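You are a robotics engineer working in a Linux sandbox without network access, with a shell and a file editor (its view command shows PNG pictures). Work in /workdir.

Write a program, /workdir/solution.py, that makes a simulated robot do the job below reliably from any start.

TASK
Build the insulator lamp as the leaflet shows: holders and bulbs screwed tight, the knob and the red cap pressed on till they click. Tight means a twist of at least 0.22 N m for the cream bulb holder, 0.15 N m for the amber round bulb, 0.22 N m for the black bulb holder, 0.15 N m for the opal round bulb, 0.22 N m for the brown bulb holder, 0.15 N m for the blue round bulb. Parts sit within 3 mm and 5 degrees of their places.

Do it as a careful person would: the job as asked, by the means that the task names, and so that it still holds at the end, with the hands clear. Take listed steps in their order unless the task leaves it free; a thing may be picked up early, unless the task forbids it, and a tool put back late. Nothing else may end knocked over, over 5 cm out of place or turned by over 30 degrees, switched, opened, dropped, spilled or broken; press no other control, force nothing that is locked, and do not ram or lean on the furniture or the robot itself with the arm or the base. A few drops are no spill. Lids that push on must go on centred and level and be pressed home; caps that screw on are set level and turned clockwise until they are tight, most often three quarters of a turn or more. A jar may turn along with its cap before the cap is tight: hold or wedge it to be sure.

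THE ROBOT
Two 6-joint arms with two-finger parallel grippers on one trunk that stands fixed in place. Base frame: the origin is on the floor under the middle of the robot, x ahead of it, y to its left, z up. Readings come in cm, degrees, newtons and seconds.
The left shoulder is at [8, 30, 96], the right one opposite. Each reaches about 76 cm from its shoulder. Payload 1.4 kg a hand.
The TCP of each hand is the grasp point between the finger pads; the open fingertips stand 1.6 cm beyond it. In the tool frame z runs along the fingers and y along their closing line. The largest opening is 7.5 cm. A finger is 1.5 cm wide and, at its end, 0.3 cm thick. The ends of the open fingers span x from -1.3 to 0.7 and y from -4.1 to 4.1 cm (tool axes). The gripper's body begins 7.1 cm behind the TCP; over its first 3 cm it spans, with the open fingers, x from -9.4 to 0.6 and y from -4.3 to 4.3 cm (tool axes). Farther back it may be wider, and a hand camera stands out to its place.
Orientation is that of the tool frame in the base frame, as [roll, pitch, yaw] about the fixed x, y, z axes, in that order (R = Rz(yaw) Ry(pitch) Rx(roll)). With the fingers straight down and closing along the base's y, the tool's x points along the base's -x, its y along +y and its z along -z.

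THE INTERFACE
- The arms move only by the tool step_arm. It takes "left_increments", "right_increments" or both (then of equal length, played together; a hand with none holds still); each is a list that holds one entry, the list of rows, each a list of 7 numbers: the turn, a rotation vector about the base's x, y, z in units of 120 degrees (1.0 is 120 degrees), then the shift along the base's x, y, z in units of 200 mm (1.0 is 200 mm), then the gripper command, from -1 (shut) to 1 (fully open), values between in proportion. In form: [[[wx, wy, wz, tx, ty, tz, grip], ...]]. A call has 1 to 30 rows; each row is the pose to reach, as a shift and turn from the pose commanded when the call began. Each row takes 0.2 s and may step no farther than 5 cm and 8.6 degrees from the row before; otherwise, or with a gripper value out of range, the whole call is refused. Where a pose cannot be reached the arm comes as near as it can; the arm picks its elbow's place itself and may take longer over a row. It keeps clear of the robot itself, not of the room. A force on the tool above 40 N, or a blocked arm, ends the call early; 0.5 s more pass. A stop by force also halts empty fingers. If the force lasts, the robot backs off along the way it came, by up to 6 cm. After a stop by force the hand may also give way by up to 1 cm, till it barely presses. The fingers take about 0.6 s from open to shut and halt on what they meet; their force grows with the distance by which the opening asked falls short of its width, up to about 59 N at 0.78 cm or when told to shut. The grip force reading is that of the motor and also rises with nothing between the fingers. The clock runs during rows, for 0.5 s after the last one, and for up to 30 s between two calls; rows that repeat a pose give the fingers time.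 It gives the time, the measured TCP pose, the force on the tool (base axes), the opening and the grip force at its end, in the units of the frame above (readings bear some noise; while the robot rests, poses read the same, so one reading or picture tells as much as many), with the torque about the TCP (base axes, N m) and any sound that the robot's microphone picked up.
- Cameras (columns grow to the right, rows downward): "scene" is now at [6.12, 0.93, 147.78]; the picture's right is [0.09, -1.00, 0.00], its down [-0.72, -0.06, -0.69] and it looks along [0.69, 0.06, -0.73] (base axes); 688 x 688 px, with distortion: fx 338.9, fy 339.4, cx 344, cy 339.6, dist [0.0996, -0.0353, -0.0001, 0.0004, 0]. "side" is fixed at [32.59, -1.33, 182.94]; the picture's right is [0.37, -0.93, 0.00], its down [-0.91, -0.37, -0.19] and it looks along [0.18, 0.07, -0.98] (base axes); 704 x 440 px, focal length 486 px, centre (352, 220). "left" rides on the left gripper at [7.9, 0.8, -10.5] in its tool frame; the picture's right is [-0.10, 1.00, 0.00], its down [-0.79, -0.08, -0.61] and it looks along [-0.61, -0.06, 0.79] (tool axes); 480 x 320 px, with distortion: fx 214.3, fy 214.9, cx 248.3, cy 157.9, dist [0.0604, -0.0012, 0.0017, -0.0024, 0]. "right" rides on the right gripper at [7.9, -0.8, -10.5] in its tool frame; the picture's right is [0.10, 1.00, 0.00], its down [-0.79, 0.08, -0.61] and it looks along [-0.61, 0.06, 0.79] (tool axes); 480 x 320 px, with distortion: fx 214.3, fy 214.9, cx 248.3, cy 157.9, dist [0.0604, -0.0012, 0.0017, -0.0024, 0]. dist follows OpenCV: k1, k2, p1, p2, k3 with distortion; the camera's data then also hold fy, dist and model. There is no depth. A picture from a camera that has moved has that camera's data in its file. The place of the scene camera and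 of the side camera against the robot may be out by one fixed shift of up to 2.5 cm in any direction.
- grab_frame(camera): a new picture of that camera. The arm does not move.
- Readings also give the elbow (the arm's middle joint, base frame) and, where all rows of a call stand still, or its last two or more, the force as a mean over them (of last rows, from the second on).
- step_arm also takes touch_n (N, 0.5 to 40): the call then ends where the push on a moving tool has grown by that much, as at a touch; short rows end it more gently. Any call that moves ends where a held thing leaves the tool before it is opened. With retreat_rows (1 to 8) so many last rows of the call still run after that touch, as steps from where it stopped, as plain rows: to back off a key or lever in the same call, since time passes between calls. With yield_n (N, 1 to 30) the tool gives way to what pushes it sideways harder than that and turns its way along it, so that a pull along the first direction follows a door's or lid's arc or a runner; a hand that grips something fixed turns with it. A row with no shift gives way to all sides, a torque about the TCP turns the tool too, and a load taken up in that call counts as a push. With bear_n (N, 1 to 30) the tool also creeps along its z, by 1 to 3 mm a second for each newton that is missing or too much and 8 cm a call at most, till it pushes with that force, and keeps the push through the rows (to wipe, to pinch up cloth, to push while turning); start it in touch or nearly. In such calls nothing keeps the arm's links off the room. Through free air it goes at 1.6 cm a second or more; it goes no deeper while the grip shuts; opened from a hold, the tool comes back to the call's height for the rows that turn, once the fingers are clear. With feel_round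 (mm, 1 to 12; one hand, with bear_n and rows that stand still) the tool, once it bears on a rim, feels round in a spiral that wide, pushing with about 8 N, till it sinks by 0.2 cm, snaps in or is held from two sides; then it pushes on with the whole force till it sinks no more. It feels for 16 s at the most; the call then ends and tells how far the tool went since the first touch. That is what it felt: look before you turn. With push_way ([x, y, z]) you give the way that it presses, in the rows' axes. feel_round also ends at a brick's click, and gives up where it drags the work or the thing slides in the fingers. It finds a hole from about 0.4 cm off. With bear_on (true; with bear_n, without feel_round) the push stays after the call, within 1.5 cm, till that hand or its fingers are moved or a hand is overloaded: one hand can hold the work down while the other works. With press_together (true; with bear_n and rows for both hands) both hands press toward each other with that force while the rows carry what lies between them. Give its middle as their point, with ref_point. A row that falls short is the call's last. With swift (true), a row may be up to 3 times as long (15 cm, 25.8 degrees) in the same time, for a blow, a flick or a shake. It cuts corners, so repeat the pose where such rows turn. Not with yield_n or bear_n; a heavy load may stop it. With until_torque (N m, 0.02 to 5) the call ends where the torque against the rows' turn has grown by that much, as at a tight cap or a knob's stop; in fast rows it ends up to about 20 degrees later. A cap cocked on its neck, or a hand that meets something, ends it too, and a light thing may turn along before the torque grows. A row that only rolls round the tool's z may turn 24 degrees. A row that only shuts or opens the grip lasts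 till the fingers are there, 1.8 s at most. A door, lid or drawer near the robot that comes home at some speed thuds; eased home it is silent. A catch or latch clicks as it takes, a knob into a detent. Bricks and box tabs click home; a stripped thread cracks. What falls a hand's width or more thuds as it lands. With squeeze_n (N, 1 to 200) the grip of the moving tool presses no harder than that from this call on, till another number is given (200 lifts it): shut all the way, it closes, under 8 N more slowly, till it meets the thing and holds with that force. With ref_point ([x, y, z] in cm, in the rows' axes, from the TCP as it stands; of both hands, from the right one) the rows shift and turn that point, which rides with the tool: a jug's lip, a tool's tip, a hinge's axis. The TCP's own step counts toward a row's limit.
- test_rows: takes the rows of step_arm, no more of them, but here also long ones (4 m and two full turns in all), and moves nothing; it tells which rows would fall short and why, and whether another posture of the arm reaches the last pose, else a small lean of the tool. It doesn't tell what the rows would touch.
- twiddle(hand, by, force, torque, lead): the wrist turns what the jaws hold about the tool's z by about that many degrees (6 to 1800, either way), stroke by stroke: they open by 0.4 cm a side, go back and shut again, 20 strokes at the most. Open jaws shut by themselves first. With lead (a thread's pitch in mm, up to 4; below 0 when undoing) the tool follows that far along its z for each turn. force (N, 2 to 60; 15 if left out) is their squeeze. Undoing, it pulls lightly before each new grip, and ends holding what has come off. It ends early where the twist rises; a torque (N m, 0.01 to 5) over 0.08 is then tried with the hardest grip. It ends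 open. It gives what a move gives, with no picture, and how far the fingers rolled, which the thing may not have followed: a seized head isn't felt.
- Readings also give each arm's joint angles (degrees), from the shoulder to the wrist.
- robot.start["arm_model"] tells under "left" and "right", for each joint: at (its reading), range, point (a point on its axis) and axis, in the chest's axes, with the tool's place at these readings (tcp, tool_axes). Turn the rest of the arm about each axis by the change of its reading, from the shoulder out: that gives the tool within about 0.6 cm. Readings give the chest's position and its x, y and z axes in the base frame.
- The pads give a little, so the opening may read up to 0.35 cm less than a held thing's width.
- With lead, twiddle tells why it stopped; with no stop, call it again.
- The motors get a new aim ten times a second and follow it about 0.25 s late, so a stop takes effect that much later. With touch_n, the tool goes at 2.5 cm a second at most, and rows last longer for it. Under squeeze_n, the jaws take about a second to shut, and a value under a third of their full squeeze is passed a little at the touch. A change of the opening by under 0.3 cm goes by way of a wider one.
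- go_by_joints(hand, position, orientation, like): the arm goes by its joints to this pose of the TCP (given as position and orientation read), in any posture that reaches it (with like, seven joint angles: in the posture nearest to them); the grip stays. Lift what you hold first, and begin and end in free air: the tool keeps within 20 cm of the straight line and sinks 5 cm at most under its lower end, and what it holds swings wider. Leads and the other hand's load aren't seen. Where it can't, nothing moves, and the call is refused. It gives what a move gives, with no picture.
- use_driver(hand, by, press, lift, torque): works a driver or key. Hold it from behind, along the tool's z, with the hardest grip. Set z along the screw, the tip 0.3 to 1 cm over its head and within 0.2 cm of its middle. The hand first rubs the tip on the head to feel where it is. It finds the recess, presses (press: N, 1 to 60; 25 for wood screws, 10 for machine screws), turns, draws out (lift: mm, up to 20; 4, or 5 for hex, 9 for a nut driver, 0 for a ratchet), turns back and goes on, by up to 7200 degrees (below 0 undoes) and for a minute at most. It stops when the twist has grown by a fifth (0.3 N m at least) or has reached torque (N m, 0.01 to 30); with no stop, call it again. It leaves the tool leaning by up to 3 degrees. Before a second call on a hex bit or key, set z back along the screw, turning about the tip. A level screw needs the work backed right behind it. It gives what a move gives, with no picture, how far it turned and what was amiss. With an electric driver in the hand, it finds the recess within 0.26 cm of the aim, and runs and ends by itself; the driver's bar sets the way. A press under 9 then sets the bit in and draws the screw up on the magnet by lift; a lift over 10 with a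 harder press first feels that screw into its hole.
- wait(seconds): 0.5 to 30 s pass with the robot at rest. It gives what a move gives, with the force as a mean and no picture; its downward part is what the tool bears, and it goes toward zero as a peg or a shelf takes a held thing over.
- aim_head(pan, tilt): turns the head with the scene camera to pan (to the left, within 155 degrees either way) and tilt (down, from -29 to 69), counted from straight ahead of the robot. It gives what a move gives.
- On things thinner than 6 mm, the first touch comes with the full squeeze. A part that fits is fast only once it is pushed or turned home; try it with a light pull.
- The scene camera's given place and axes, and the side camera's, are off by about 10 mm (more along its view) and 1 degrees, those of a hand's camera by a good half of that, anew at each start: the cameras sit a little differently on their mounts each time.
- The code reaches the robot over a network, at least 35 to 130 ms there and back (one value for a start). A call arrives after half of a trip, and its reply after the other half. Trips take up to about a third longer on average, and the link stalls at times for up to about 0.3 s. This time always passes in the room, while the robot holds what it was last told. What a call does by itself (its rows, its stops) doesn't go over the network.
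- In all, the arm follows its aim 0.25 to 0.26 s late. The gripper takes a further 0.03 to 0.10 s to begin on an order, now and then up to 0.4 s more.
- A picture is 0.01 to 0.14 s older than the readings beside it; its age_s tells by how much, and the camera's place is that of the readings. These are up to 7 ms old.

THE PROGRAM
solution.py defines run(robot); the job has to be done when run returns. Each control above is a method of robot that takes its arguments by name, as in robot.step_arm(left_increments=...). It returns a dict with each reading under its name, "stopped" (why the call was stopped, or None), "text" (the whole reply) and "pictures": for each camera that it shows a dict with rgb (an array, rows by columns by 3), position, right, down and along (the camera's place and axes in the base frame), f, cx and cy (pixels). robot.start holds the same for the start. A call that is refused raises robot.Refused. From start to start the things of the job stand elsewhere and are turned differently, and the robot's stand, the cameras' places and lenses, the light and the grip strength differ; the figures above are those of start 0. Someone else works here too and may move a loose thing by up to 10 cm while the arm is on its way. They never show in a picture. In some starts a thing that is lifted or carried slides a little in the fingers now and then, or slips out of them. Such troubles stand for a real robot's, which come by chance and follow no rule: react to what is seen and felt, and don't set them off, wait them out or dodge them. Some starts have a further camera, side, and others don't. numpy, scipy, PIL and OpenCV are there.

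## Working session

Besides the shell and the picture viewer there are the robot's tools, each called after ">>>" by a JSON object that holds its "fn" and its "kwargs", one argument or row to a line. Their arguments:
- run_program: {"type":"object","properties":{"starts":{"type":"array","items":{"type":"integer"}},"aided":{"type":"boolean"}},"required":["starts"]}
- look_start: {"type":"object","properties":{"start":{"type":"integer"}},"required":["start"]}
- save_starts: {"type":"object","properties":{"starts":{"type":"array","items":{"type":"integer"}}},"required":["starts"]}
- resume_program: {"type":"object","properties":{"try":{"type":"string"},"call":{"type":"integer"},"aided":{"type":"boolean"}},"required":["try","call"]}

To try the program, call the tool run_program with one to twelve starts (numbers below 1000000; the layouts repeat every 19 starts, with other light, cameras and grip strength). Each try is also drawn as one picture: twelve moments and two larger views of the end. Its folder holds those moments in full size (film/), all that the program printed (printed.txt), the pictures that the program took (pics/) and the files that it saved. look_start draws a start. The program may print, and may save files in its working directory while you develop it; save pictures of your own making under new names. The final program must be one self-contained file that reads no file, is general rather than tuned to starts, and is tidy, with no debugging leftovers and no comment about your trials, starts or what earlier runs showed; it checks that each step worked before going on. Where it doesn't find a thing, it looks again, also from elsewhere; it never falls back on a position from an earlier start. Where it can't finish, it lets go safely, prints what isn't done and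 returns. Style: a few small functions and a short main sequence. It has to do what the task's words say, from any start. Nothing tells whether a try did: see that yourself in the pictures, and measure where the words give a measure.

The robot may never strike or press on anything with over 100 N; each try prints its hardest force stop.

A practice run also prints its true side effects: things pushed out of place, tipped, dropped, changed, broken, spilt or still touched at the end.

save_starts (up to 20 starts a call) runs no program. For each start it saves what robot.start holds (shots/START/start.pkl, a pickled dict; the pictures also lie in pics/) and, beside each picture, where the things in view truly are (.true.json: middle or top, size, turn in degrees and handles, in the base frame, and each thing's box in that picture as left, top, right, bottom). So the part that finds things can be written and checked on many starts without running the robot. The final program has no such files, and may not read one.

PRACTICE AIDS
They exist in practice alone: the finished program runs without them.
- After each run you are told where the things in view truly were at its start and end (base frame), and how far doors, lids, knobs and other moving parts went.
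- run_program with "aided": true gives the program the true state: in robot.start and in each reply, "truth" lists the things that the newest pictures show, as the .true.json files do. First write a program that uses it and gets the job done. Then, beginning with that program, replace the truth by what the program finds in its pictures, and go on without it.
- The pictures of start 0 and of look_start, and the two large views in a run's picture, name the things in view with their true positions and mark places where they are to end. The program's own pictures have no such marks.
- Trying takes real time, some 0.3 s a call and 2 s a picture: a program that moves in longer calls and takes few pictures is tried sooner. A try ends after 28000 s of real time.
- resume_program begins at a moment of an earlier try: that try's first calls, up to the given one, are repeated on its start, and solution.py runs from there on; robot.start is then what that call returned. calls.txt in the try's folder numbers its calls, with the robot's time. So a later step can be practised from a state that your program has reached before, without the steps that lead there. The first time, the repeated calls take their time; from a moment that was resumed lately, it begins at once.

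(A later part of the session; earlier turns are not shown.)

View /workdir/v/a.png

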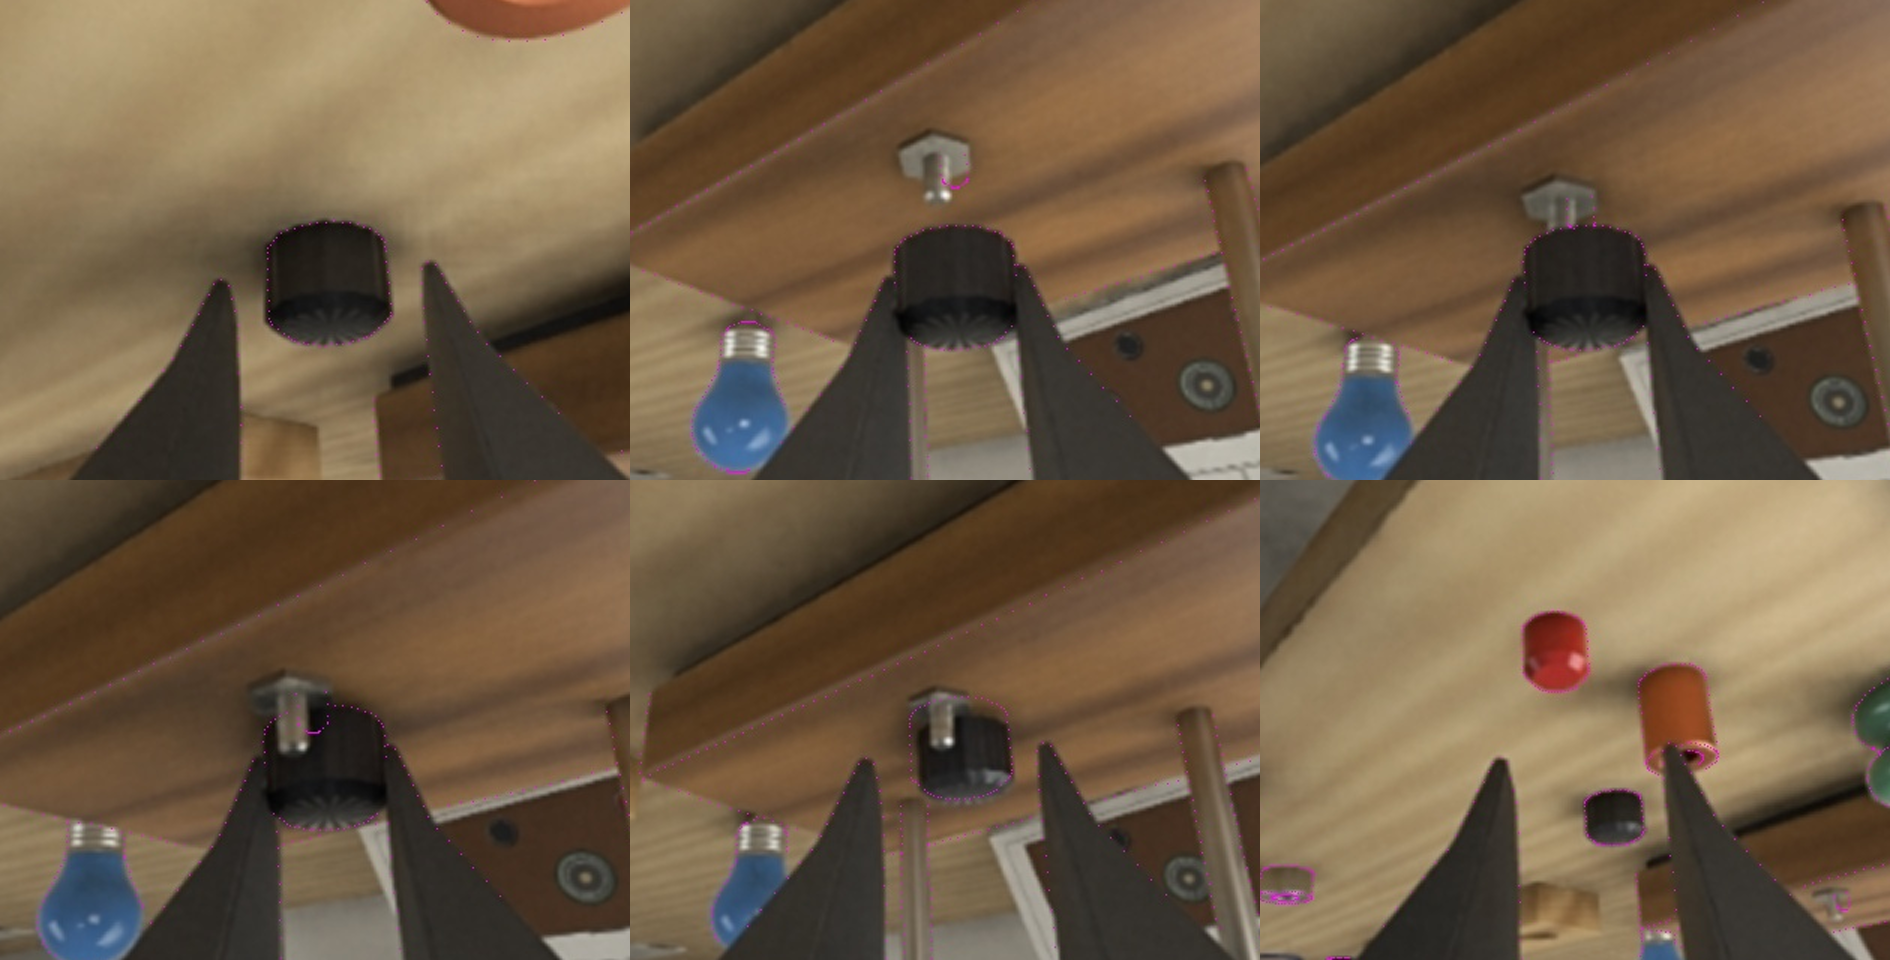

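```bash
cd /workdir && ls -la . src dev runs && wc -l src/* dev/*
```

```text
.:
total 92
drwxr-xr-x 10 agent agent  4096 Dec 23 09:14 .
drwxr-xr-x 22 root  root   4096 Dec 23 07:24 ..
drwxr-xr-x  2 agent agent  4096 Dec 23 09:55 __pycache__
drwxr-xr-x  2 agent agent  4096 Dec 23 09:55 dev
-rwxr-xr-x  1 agent agent   110 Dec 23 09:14 mk.sh
drwxr-xr-x  2 agent agent  4096 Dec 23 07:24 pics
drwxr-xr-x 12 agent agent  4096 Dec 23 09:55 runs
drwxr-xr-x 21 agent agent  4096 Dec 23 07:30 shots
-rw-r--r--  1 agent agent 44608 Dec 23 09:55 solution.py
drwxr-xr-x  2 agent agent  4096 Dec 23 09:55 src
drwxr-xr-x  3 agent agent  4096 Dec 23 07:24 start0
drwxr-xr-x  2 agent agent  4096 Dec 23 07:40 v

dev:
total 191424
drwxr-xr-x  2 agent agent     4096 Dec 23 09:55 .
drwxr-xr-x 10 agent agent     4096 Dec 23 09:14 ..
-rw-r--r--  1 agent agent 25348410 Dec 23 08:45 C12left.pkl
-rw-r--r--  1 agent agent 25348696 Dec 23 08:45 C12right.pkl
-rw-r--r--  1 agent agent 25348372 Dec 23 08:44 C17left.pkl
-rw-r--r--  1 agent agent 25348551 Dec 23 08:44 C17right.pkl
-rw-r--r--  1 agent agent 25348440 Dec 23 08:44 C2left.pkl
-rw-r--r--  1 agent agent 25348528 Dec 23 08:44 C2right.pkl
-rw-r--r--  1 agent agent 21901260 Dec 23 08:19 D.pkl
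-rw-r--r--  1 agent agent 21883107 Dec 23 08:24 D2.pkl
-rw-r--r--  1 agent agent     1205 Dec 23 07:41 cam.py
-rw-r--r--  1 agent agent      801 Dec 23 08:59 core.py
-rw-r--r--  1 agent agent     1795 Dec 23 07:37 e1.py
-rw-r--r--  1 agent agent     1884 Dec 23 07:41 e2.py
-rw-r--r--  1 agent agent     1738 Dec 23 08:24 e3.py
-rw-r--r--  1 agent agent     2046 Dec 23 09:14 fake.py
-rw-r--r--  1 agent agent     7200 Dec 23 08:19 fit0.py
-rw-r--r--  1 agent agent      969 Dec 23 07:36 kin.py
-rw-r--r--  1 agent agent      674 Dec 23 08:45 l.txt
-rw-r--r--  1 agent agent     4273 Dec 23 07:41 lib0.py
-rw-r--r--  1 agent agent      676 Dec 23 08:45 r.txt
-rw-r--r--  1 agent agent      928 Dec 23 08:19 t1.py
-rw-r--r--  1 agent agent     2500 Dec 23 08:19 t2.py
-rw-r--r--  1 agent agent     3021 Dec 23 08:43 t3.py
-rw-r--r--  1 agent agent      434 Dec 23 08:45 t4.py
-rw-r--r--  1 agent agent     1236 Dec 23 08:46 t5.py
-rw-r--r--  1 agent agent     2320 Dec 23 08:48 t6.py
-rw-r--r--  1 agent agent     1058 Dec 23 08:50 t7.py
-rw-r--r--  1 agent agent     1886 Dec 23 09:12 u1.py
-rw-r--r--  1 agent agent      438 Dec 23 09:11 u2.py
-rw-r--r--  1 agent agent      286 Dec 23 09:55 u3.py
-rw-r--r--  1 agent agent      775 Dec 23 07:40 vw.py
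-rw-r--r--  1 agent agent     4532 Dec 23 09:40 x1.py
-rw-r--r--  1 agent agent     1268 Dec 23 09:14 x2.py
-rw-r--r--  1 agent agent      453 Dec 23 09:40 x3.py
-rw-r--r--  1 agent agent     1197 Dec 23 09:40 x4.py
-rw-r--r--  1 agent agent     3475 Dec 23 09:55 x5.py

runs:
total 48
drwxr-xr-x 12 agent agent 4096 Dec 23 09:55 .
drwxr-xr-x 10 agent agent 4096 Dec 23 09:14 ..
drwxr-xr-x  4 agent agent 4096 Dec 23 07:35 002_start0
drwxr-xr-x  4 agent agent 4096 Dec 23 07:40 003_start9
drwxr-xr-x  4 agent agent 4096 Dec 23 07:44 004_start0
drwxr-xr-x  4 agent agent 4096 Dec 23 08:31 005_start12
drwxr-xr-x  4 agent agent 4096 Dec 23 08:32 005_start17
drwxr-xr-x  4 agent agent 4096 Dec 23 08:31 005_start2
drwxr-xr-x  4 agent agent 4096 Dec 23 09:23 006_start17
drwxr-xr-x  4 agent agent 4096 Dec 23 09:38 007_start17
drwxr-xr-x  4 agent agent 4096 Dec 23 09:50 008_start17
drwxr-xr-x  4 agent agent 4096 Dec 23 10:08 009_start17

src:
total 56
drwxr-xr-x  2 agent agent  4096 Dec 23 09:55 .
drwxr-xr-x 10 agent agent  4096 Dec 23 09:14 ..
-rw-r--r--  1 agent agent  7971 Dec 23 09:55 a_geom.py
-rw-r--r--  1 agent agent 14587 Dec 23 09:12 b_world.py
-rw-r--r--  1 agent agent  4481 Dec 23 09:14 d_arm.py
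-rw-r--r--  1 agent agent  5429 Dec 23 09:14 e_plan.py
-rw-r--r--  1 agent agent  1138 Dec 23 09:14 g_cell.py
-rw-r--r--  1 agent agent  2995 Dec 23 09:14 z_dev.py
      184 src/a_geom.py
      280 src/b_world.py
       96 src/d_arm.py
      120 src/e_plan.py
       36 src/g_cell.py
       52 src/z_dev.py
     5454 dev/C12left.pkl
    12026 dev/C12right.pkl
    10374 dev/C17left.pkl
    22908 dev/C17right.pkl
    12704 dev/C2left.pkl
    14942 dev/C2right.pkl
    14425 dev/D.pkl
    14724 dev/D2.pkl
       20 dev/cam.py
       15 dev/core.py
       39 dev/e1.py
       28 dev/e2.py
       35 dev/e3.py
       30 dev/fake.py
      109 dev/fit0.py
       23 dev/kin.py
        6 dev/l.txt
       78 dev/lib0.py
        6 dev/r.txt
       22 dev/t1.py
       51 dev/t2.py
       52 dev/t3.py
        6 dev/t4.py
       20 dev/t5.py
       36 dev/t6.py
       18 dev/t7.py
       33 dev/u1.py
        8 dev/u2.py
        6 dev/u3.py
       14 dev/vw.py
       61 dev/x1.py
       21 dev/x2.py
        6 dev/x3.py
       19 dev/x4.py
       46 dev/x5.py
   109133 total
```

```bash
cd /workdir && cat src/a_geom.py src/b_world.py
```

```text
"""Build the insulator lamp. Lengths are in cm, angles in degrees, poses are 4 x 4 matrices."""
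import copy
from collections import namedtuple

import cv2
import numpy as np
from numpy.linalg import inv, norm, solve
from scipy.spatial import ConvexHull
from scipy.spatial.transform import Rotation

X, Y, Z = np.eye(3)
TABLE = 74.0
DEG = np.pi / 180


# ---------------------------------------------------------------- poses

def pose(shift=(0, 0, 0), turn=(0, 0, 0)):
    """The pose with this position and rotation vector."""
    T = np.eye(4)
    T[:3, :3] = cv2.Rodrigues(np.asarray(turn, float) * DEG)[0]
    T[:3, 3] = shift
    return T


def rotvec(T):
    return Rotation.from_matrix(T[:3, :3]).as_rotvec(degrees=True)


def apply(T, points):
    return points @ T[:3, :3].T + T[:3, 3]


def unit(v):
    return v / (norm(v, axis=-1, keepdims=True) + 1e-12)


def adjoint(T):
    """Carries a small motion (shift, turn) from the frame T into the frame that T is given in."""
    A = np.zeros((6, 6))
    A[:3, :3] = A[3:, 3:] = T[:3, :3]
    A[:3, 3:] = np.cross(T[:3, 3], T[:3, :3].T).T * DEG
    return A


def aim(point, yaw, tilt):
    """The tool at a point with its closing line level, its fingers tilted from straight down toward yaw."""
    return pose(point, Z * yaw) @ pose(turn=Y * (180 - tilt))


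# ---------------------------------------------------------------- arm kinematics

SIDE = {"left": 1, "right": -1}
UPPER_ARM, FOREARM, WRIST = 26.4, 25.22, 7.4
LINKS = [((0, 0, 0), Z), ((2, 0, 0), Y), ((0, 0, UPPER_ARM), Y),
         ((0, 0, FOREARM), Y), ((0, 0, WRIST), X), ((0, 0, 0), Z)]
TOOL = np.array([4.4, 0, 16.63])
LOWEST = np.array([-100, -80, 6, -73, -87, -117])
HIGHEST = np.array([100, 116, 158, 101, 87, 117])


def shoulder(side):
    return np.array([6, 30 * SIDE[side], 96.0])


def chain(side, joints):
    """The frames of the six joints, then that of the tool."""
    frames = [pose(shoulder(side))]
    for (shift, axis), angle in zip(LINKS, joints):
        frames.append(frames[-1] @ pose(shift, axis * angle))
    return frames[1:] + [frames[-1] @ pose(TOOL)]


def joints_for(side, T):
    """Joint angles for tool poses. Beyond the arm's reach the elbow's angle is negative."""
    R = T[..., :3, :3]
    x, y, z = np.moveaxis(T[..., :3, 3] - R @ TOOL - shoulder(side), -1, 0)
    heading = np.arctan2(y, x)
    c, s = np.cos(heading)[..., None], np.sin(heading)[..., None]
    ahead, across = c * R[..., 0, :] + s * R[..., 1, :], c * R[..., 1, :] - s * R[..., 0, :]
    pitch = np.arctan2(ahead[..., 2], R[..., 2, 2]) % (2 * np.pi)
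    r, z = np.hypot(x, y) - 2 - WRIST * np.sin(pitch), z - WRIST * np.cos(pitch)
    cosine = (r * r + z * z - UPPER_ARM ** 2 - FOREARM ** 2) / (2 * UPPER_ARM * FOREARM)
    elbow = np.arccos(np.clip(cosine, -1, 1))
    upper = np.arctan2(r, z) - np.arctan2(FOREARM * np.sin(elbow), UPPER_ARM + FOREARM * np.cos(elbow))
    return np.stack([heading, upper, elbow - np.maximum(cosine - 1, 0), pitch - upper - elbow,
                     -np.arcsin(np.clip(across[..., 2], -1, 1)), np.arctan2(across[..., 0], across[..., 1])], -1) / DEG


# ---------------------------------------------------------------- shapes

class Round:
    """A turned solid. Its profile of (radius, height) runs from the foot over the outside to the top."""
    SPOKES = np.array([(np.cos(a), np.sin(a), 0) for a in np.arange(48) * np.pi / 24])

    def __init__(self, profile, at=(0, 0, 0)):
        corners = np.array(profile, float)
        self.profile = np.vstack([np.linspace(a, b, int(abs(b[1] - a[1]) / 0.3) + 1, endpoint=False)
                                  for a, b in zip(corners, corners[1:])] + [corners[-1]])
        self.normals = unit(np.diff(self.profile, axis=0))[:, ::-1] * [1, -1]
        self.sharp = (self.normals[1:] * self.normals[:-1]).sum(1) < 0.5
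        self.outside = corners[:corners[:, 1].argmax() + 1].T
        self.radius, self.height = corners.max(0)
        self.at = np.array(at, float)
        self.centre, self.extent = self.at + Z * self.height / 2, np.hypot(self.radius, self.height / 2)

    def distance(self, points):
        x, y, z = np.moveaxis(points - self.at, -1, 0)
        return np.maximum(np.hypot(x, y) - np.interp(z, *self.outside[::-1]), np.maximum(-z, z - self.height))

    def edges(self, eye):
        """Short pieces (middles, spans) of the outline and the creases that face the eye."""
        eye = eye - self.at
        (r, z), (nr, nz) = self.profile.T, self.normals.T
        level = nr * r[1:] + nz * (z[1:] - eye[2])
        facing = np.outer(nr, self.SPOKES @ eye) > level[:, None]
        k, j = np.nonzero((facing[1:] != facing[:-1]) | (self.sharp[:, None] & facing[1:]))
        rings = self.SPOKES[j] * r[k + 1, None]
        middles, spans = [rings + np.outer(z[k + 1], Z)], [np.cross(Z, rings) * np.pi / 24]
        cosine = level / (nr * np.hypot(*eye[:2]) + 1e-9)
        k = np.nonzero(abs(cosine) < 1)[0]
        for sign in (1, -1):
            a = np.arctan2(eye[1], eye[0]) + sign * np.arccos(cosine[k])
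            low, high = (np.c_[r[i] * np.cos(a), r[i] * np.sin(a), z[i]] for i in (k, k + 1))
            middles.append((low + high) / 2)
            spans.append(high - low)
        return np.vstack(middles) + self.at, np.vstack(spans)


class Block:
    """A convex solid, of which only the given lines show as edges."""

    def __init__(self, corners, lines):
        corners = np.array(corners, float)
        self.planes = np.unique(ConvexHull(corners).equations.round(4), axis=0)
        self.centre, self.half = (corners.max(0) + corners.min(0)) / 2, np.ptp(corners, axis=0) / 2
        self.extent = norm(corners - self.centre, axis=1).max()
        cuts = [np.linspace(corners[a], corners[b], int(norm(corners[a] - corners[b]) / 0.4) + 2) for a, b in lines]
        self.pieces = np.vstack([(c[1:] + c[:-1]) / 2 for c in cuts]), np.vstack([np.diff(c, axis=0) for c in cuts])

    def distance(self, points):
        return (points @ self.planes[:, :3].T + self.planes[:, 3]).max(-1)

    def edges(self, eye):
        return self.pieces


def box(x, y, bottom, top):
    corners = [(a * x, b * y, z) for z in (top, bottom) for a, b in ((1, 1), (1, -1), (-1, -1), (-1, 1))]
    return Block(corners, [(i, (i + 1) % 4) for i in range(4)] + [(i, i + 4) for i in range(4)])


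FINGER_CORNERS = np.array([(-4.18, 0, -4), (-0.75, 0, 1.25), (0.61, 0, 1.32), (0.61, 0.25, 1.32), (0.7, 0.7, -1.46),
                           (0.69, 1.58, -3.5), (0.7, 2.6, -6.4), (0.7, 0, -7), (-0.75, 0.25, 1.25), (-6, 0, -7), (-5, 1.5, -7)])


def finger(sign):
    return Block(FINGER_CORNERS * [1, sign, 1], [(i, i + 1) for i in range(5)])


def arc(r, z, wide, high, start, end):
    return [(r + wide * np.cos(a), z + high * np.sin(a)) for a in np.arange(start, end + 1, 15) * DEG]


def bored(outside, bore):
    height = outside[-1][1]
    return Round([(bore, 0)] + outside + [(bore, height), (bore, height - 0.1)])


SHAPES = {
    "cup": bored([(2.3, 0), (2.3, 0.93), (0.8, 1.2)], 0.55),
    "insulator": bored(arc(1.68, 0.69, 0.52, 0.69, -90, 75) + [(1.6, 1.8)] + arc(1.68, 2.91, 0.52, 0.69, -75, 90), 0.55),
    "sleeve": bored([(1.1, 0), (1.1, 2.8)], 0.65),
    "collar": bored([(1.3, 0), (1.3, 1.4)], 0.64),
    "holder": Round([(0.5, 0), (1.22, 0), (1.9, 1.46), (1.9, 5), (1.55, 5), (1.55, 4.9)]),
    "bulb": Round([(0, 0), (0.5, 0), (1.1, 0.4), (1.3, 0.75), (1.3, 2.5)] + arc(0, 5.35, 2.25, 2.25, -30, 90)),
    "knob": Round([(0, 0), (1.3, 0), (1.3, 1.5), (1.0, 1.8), (0, 1.8)]),
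    "cap": Round([(0, 0), (0.9, 0), (0.9, 1.25), (0.7, 1.5), (0, 1.5)]),
}
BASE_TOP = 4.2
PEGS = {name: Round([(r, 0), (r, h - 0.15), (r - 0.15, h), (0, h)], (x, y, BASE_TOP)) for name, (x, y, r, h) in {
    "short rod": (1.45, 10.2, 0.48, 5.8), "long rod": (1.45, 0, 0.48, 10.7), "third rod": (1.45, -10.2, 0.48, 8.55),
    "switch": (-3.47, 4.9, 0.49, 0.96), "dimmer": (-3.47, -4.9, 0.29, 0.9)}.items()}
SLAB = box(5.95, 15.45, 0.9, BASE_TOP)


# ---------------------------------------------------------------- where everything is

class Belief:
    """A Kalman filter over the small errors of all frames: arms, cameras, the base and the parts."""

    def __init__(self):
        self.cov = np.zeros((0, 0))
        self.frames = []

    def add(self, frame, sigma):
        n = len(self.cov)
        self.cov = np.pad(self.cov, (0, len(sigma)))
        self.frames.append(frame)
        slots = np.arange(n, n + len(sigma))
        self.loosen(slots, sigma)
        return slots

    def loosen(self, slots, sigma):
        self.cov[slots, slots] += np.square(sigma)

    def save(self):
        return self.cov.copy(), [copy.copy(frame) for frame in self.frames]

    def restore(self, saved):
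        self.cov = saved[0].copy()
        for frame, old in zip(self.frames, saved[1]):
            vars(frame).update(vars(old))

    def tie(self, slots, rows, sigma):
        """These errors become the given combinations of the present ones, plus noise."""
        self.cov[slots] = rows @ self.cov
        self.cov[:, slots] = self.cov @ rows.T
        self.loosen(slots, sigma)

    def update(self, H, information, pull):
        gain = self.cov @ H.T @ inv(np.eye(len(H)) + information @ H @ self.cov @ H.T)
        step = gain @ pull
        self.cov -= gain @ information @ (H @ self.cov)
        self.cov = (self.cov + self.cov.T) / 2
        for frame in self.frames:
            frame.correct(step[frame.slots])


class Frame:
    """Something with an uncertain pose on its parent, or in the room if it has none."""

    def __init__(self, belief, origin, sigma, parent=None, solids=()):
        self.belief, self.origin, self.parent, self.solids = belief, origin, parent, solids
        self.slots = belief.add(self, sigma)

    def pose(self):
        return self.parent.pose() @ self.origin if self.parent else self.origin

    def jacobian(self):
        J = self.parent.jacobian() if self.parent else np.zeros((6, len(self.belief.cov)))
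        J[:, self.slots] += adjoint(self.pose())
        return J

    def against(self, other):
        """How the errors move this frame against another one, in its own axes."""
        return adjoint(inv(self.pose())) @ (self.jacobian() - (other.jacobian() if other else 0))

    def correct(self, step):
        self.origin = self.origin @ pose(step[:3], step[3:])

    def attach(self, parent, origin, keep, sigma):
        """Moves to a new parent; of its errors, those marked in keep go along."""
        rows = adjoint(inv(origin) @ (inv(parent.pose()) if parent else np.eye(4)) @ self.pose()) @ self.against(parent)
        self.belief.tie(self.slots, rows * np.array(keep)[:, None], sigma)
        self.parent, self.origin = parent, origin


class Wrist:
    """The true tool frame of an arm: its read joints plus their offsets, sag and play, and a shift."""
    PLAY = np.array([0.08, 0.08, 0.08, 0.15, 0.15, 0.15])

    def __init__(self, belief, side, read):
        self.belief, self.side = belief, side
        self.errors = np.r_[np.zeros(6), 0, 0.014, 0.017, 0.028, 0.028, 0.028, np.zeros(9)]
        sigma = np.r_[0.7, 0.7, 0.7, 3, 3, 3, 0, 0.006, 0.008, 0.015, 0.015, 0.015, self.PLAY, 0, 0, 0]
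        self.slots = belief.add(self, sigma)
        home = aim(shoulder(side) + [24, 0, 1], 0, 0)
        self.joints = joints_for(side, home)
        self.read(home)
        self.correct(np.r_[np.zeros(18), home[:3, 3] - self.pose()[:3, 3]])
        belief.tie(self.slots[18:], -(adjoint(pose(-home[:3, 3])) @ self.jacobian())[:3], [0.4] * 3)
        self.read(read)

    def levers(self, joints):
        """The lever of the hand's weight about each joint."""
        frames = chain(self.side, joints)
        weight = apply(frames[5], 8 * Z + X)
        return np.array([np.cross(F[:3, :3] @ axis, F[:3, 3] - weight)[2] for F, (_, axis) in zip(frames, LINKS)])

    def read(self, read):
        """Takes a new reading; the play of each joint that has moved is known less well."""
        joints = joints_for(self.side, read)
        travel = abs(joints - self.joints)
        self.joints, self.lever = joints, self.levers(joints)
        kept = np.exp(-travel / 2)
        play = self.slots[12:18]
        self.belief.tie(play, np.eye(len(self.belief.cov))[play] * kept[:, None], self.PLAY * np.sqrt(1 - kept ** 2))
        self.belief.loosen(self.slots[:6], 0.004 * np.sqrt(travel))
        self.correct(np.r_[np.zeros(12), self.errors[12:18] * (kept - 1), np.zeros(3)])

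    def correct(self, step):
        self.errors = self.errors + step
        true = self.joints + self.errors[:6] + self.errors[6:12] * self.lever + self.errors[12:18]
        self.frames = pose(self.errors[18:]) @ np.array(chain(self.side, true))

    def pose(self):
        return self.frames[-1]

    def jacobian(self):
        axes = np.array([F[:3, :3] @ axis for F, (_, axis) in zip(self.frames, LINKS)])
        turns = np.c_[np.cross(self.frames[:6, :3, 3], axes) * DEG, axes].T
        J = np.zeros((6, len(self.belief.cov)))
        J[:, self.slots] = np.c_[turns, turns * self.lever, turns, np.eye(6, 3)]
        return J

    def joints_for(self, T):
        """What the joints read when the tool truly is at T."""
        joints = joints_for(self.side, pose(-self.errors[18:]) @ T) - self.errors[:6] - self.errors[12:18]
        return joints - self.errors[6:12] * self.levers(joints)


# ---------------------------------------------------------------- pictures

Fit = namedtuple("Fit", "move information pull quality share length")


def camera_pose(picture):
    axes = np.transpose([picture["right"], picture["down"], picture["along"]])
    return pose(picture["position"], Rotation.from_matrix(axes).as_rotvec(degrees=True))


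class View:
    """A picture, the frame of the camera that took it and the things that may show in it."""

    def __init__(self, picture, camera, things, last_row=None):
        self.camera, self.things = camera, things
        self.focal = np.array([picture["f"], picture.get("fy", picture["f"])])
        self.middle = np.array([picture["cx"], picture["cy"]])
        self.dist = picture.get("dist", np.zeros(5))
        self.rgb = cv2.GaussianBlur(picture["rgb"].astype(np.float32), (0, 0), 0.6)
        self.size = np.array([self.rgb.shape[1], last_row or self.rgb.shape[0]])
        self.shade = cv2.GaussianBlur(self.rgb.mean(2), (0, 0), 2) + 30
        grey = self.rgb.mean(2, keepdims=True)
        self.vivid = grey + 2.5 * (self.rgb - grey)
        gx, gy = (cv2.Sobel(self.vivid, -1, *d) / (8 * self.shade[..., None]) for d in ((1, 0), (0, 1)))
        xx, yy, xy = (cv2.GaussianBlur((a * b).sum(2), (0, 0), 0.8) for a, b in ((gx, gx), (gy, gy), (gx, gy)))
        self.slopes = np.dstack([xx - yy, 2 * xy, xx + yy]) / (xx + yy + 0.05 ** 2)[..., None]

    def project(self, points):
        """The pixels of points given in the camera's frame."""
        xy = points[..., :2] / np.maximum(points[..., 2:], 0.5)
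        r2 = np.minimum((xy * xy).sum(-1, keepdims=True), 2.5)
        k1, k2, p1, p2 = self.dist[:4]
        gain = 1 + k1 * r2 + k2 * r2 * r2 + 2 * (xy @ [p2, p1])[..., None]
        return (xy * gain + r2 * [p2, p1]) * self.focal + self.middle

    def within(self, points, border=4):
        pixels = self.project(points)
        return (points[..., 2] > 3) & (pixels > border).all(-1) & (pixels < self.size - border - 1).all(-1)

    def hidden(self, points, own, T):
        """Which of these points of the room are hidden; they belong to the thing own, which stands at T."""
        eye = self.camera.pose()[:3, 3]
        ways, lengths = unit(eye - points), norm(eye - points, axis=1)
        hidden = np.zeros(len(points), bool)
        for thing in self.things:
            back, margin = (inv(T), -0.03) if thing is own else (inv(thing.pose()), 0.1)
            starts, rays = apply(back, points), ways @ back[:3, :3].T
            for solid in thing.solids:
                along = ((solid.centre - starts) * rays).sum(1)
                near = (norm(starts + rays * along[:, None] - solid.centre, axis=1) < solid.extent) & ~hidden
                if near.any():
                    steps = along[near, None] + np.arange(-solid.extent, solid.extent, 0.3)
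                    inside = solid.distance(starts[near, None] + rays[near, None] * steps[..., None]) < margin
                    hidden[near] = (inside & (steps > 0.25) & (steps < lengths[near, None])).any(1)
        return hidden

    def outline(self, thing, T):
        """The visible edge pieces of a thing that stands at T, in its own frame, and their share of all."""
        seen_from = inv(self.camera.pose()) @ T
        pieces = [solid.edges(inv(seen_from)[:3, 3]) for solid in thing.solids]
        middles, spans = (np.vstack(each) for each in zip(*pieces))
        shown = self.within(apply(seen_from, middles))
        shown[shown] = ~self.hidden(apply(T, middles[shown]), thing, T)
        return middles[shown], spans[shown], shown.mean()

    def trace(self, seen_from, middles, spans):
        """Pixels, normals and lengths of edge pieces."""
        pixels = self.project(apply(seen_from, middles))
        tangents = self.project(apply(seen_from, middles + spans)) - pixels
        return pixels, unit(tangents)[:, ::-1] * [1, -1], norm(tangents, axis=1)

    def motion(self, seen_from, points):
        """How the pixels of a thing's points move with a small motion of the thing."""
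        moves = [np.tile(axis, (len(points), 1)) for axis in (X, Y, Z)] + [np.cross(axis, points) * DEG for axis in (X, Y, Z)]
        pixels = self.project(apply(seen_from, points))
        return np.moveaxis(self.project(apply(seen_from, points + np.array(moves) * 0.01)) - pixels, 0, -1) * 100

    def best_shift(self, pixels, normals, lengths, cov):
        """The shift in the picture, plausible under cov, that lays an outline best on the edges."""
        reach = int(min(3.5 * np.sqrt(np.linalg.eigvalsh(cov)[1]) + 1, 45))
        slopes = cv2.copyMakeBorder(self.slopes, *[reach] * 4, cv2.BORDER_CONSTANT)
        a, b = normals.T
        wanted = (np.c_[a * a - b * b, 2 * a * b, np.full(len(a), 0.2)] * (lengths / lengths.sum())[:, None]).astype(np.float32)
        score = sum(slopes[v:v + 2 * reach + 1, u:u + 2 * reach + 1] @ w for (u, v), w in zip(np.rint(pixels).astype(int), wanted))
        shifts = np.dstack(np.meshgrid(*[np.arange(-reach, reach + 1)] * 2))
        score = score - 0.015 * (shifts @ inv(cov) * shifts).sum(2)
        return shifts.reshape(-1, 2)[score.argmax()]

    def edge_offsets(self, pixels, normals, reach):
        """How far along its normal each piece's edge lies, and how clear that edge is."""
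        steps = np.arange(-reach - 1.5, reach + 1.6, 0.5)
        spots = (pixels[:, None, None] + normals[:, None, None] * steps[:, None, None]
                 + (normals[:, ::-1] * [1, -1])[:, None, None] * np.array([-1, 0, 1])[:, None]).astype(np.float32)
        strip = cv2.remap(self.vivid, spots.reshape(len(pixels), -1, 2), None, cv2.INTER_CUBIC, borderMode=cv2.BORDER_REPLICATE)
        strip = strip.reshape(len(pixels), -1, 3, 3).mean(2)
        u, v = np.clip(pixels, 0, self.size - 1).astype(int).T
        rise = norm(strip[:, 4:] - strip[:, :-4], axis=2) / self.shade[v, u, None]
        before, here, after = rise[:, :-2], rise[:, 1:-1], rise[:, 2:]
        merit = ((here >= before) & (here > after)) * here / (here + 0.25) * np.exp(-1.4 * (steps[3:-3] / reach) ** 2)
        at = np.arange(len(pixels)), merit.argmax(1)
        fine = 0.25 * (before[at] - after[at]) / np.minimum(before[at] - 2 * here[at] + after[at], -1e-6)
        return steps[3:-3][at[1]] + np.clip(fine, -0.5, 0.5), (merit[at] > 0) * np.clip((here[at] - 0.06) / 0.18, 0, 1)

    def fit(self, thing, T, cov):
        """Fits a thing, expected at T with this covariance, to the edges of the picture."""
        middles, spans, share = self.outline(thing, T)
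        if share < 0.12 or len(middles) < 12:
            return None
        seen_from = inv(self.camera.pose()) @ T
        G = self.motion(seen_from, middles.mean(0)[None])[0]
        spread = G @ cov @ G.T + np.eye(2)
        move = cov @ G.T @ solve(spread, self.best_shift(*self.trace(seen_from, middles, spans), spread))
        for reach in (4, 3, 2, 2):
            moved = seen_from @ pose(move[:3], move[3:])
            pixels, normals, lengths = self.trace(moved, middles, spans)
            offsets, clear = self.edge_offsets(pixels, normals, reach)
            rows = np.einsum("ni,nij->nj", normals, self.motion(moved, middles))
            misses = offsets + rows @ move
            for _ in range(3):
                weights = clear * lengths / max(4, lengths.sum() / 40) / (0.3 + (4 / reach * (misses - rows @ move)) ** 2 / 4)
                information, pull = (rows.T * weights) @ rows, (rows.T * weights) @ misses
                move = cov @ solve(np.eye(6) + information @ cov, pull)
        quality = np.average(clear * np.exp(-(misses - rows @ move) ** 2), weights=lengths)
        return Fit(move, information, pull, quality, share, lengths.sum())

    def track(self, thing, least=0.45):
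        """Corrects the belief by one thing in the picture; tells whether the thing was where it was expected."""
        H = thing.against(self.camera)
        fit = self.fit(thing, thing.pose(), H @ thing.belief.cov @ H.T)
        if fit and fit.quality > least:
            damping = inv(np.eye(6) + fit.information * np.square([0.02, 0.02, 0.02, 0.1, 0.1, 0.1]))
            thing.belief.update(H, damping @ fit.information, damping @ fit.pull)
        return fit

    def track_all(self, things):
        """Tracks many things, and keeps the corrections only if most of the things agree on them."""
        belief = self.camera.belief
        back = inv(self.camera.pose())
        things = sorted(things, key=lambda thing: norm(apply(back @ thing.pose(), thing.solids[0].centre) - 20 * Z))
        saved, best = belief.save(), (0.4, belief.save(), {})
        for attempt in range(4):
            fits = {thing: self.track(thing) for thing in things}
            things = [thing for thing in things if fits[thing]]
            agreement = np.mean([fits[thing].quality for thing in things]) if things else 1
            if agreement > best[0] + 0.02:
                best = agreement, belief.save(), fits
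            if agreement > 0.62 or attempt + 1 >= len(things):
                break
            belief.restore(saved)
            things = things[1:] + things[:1]
        belief.restore(best[1])
        return best[2]
```

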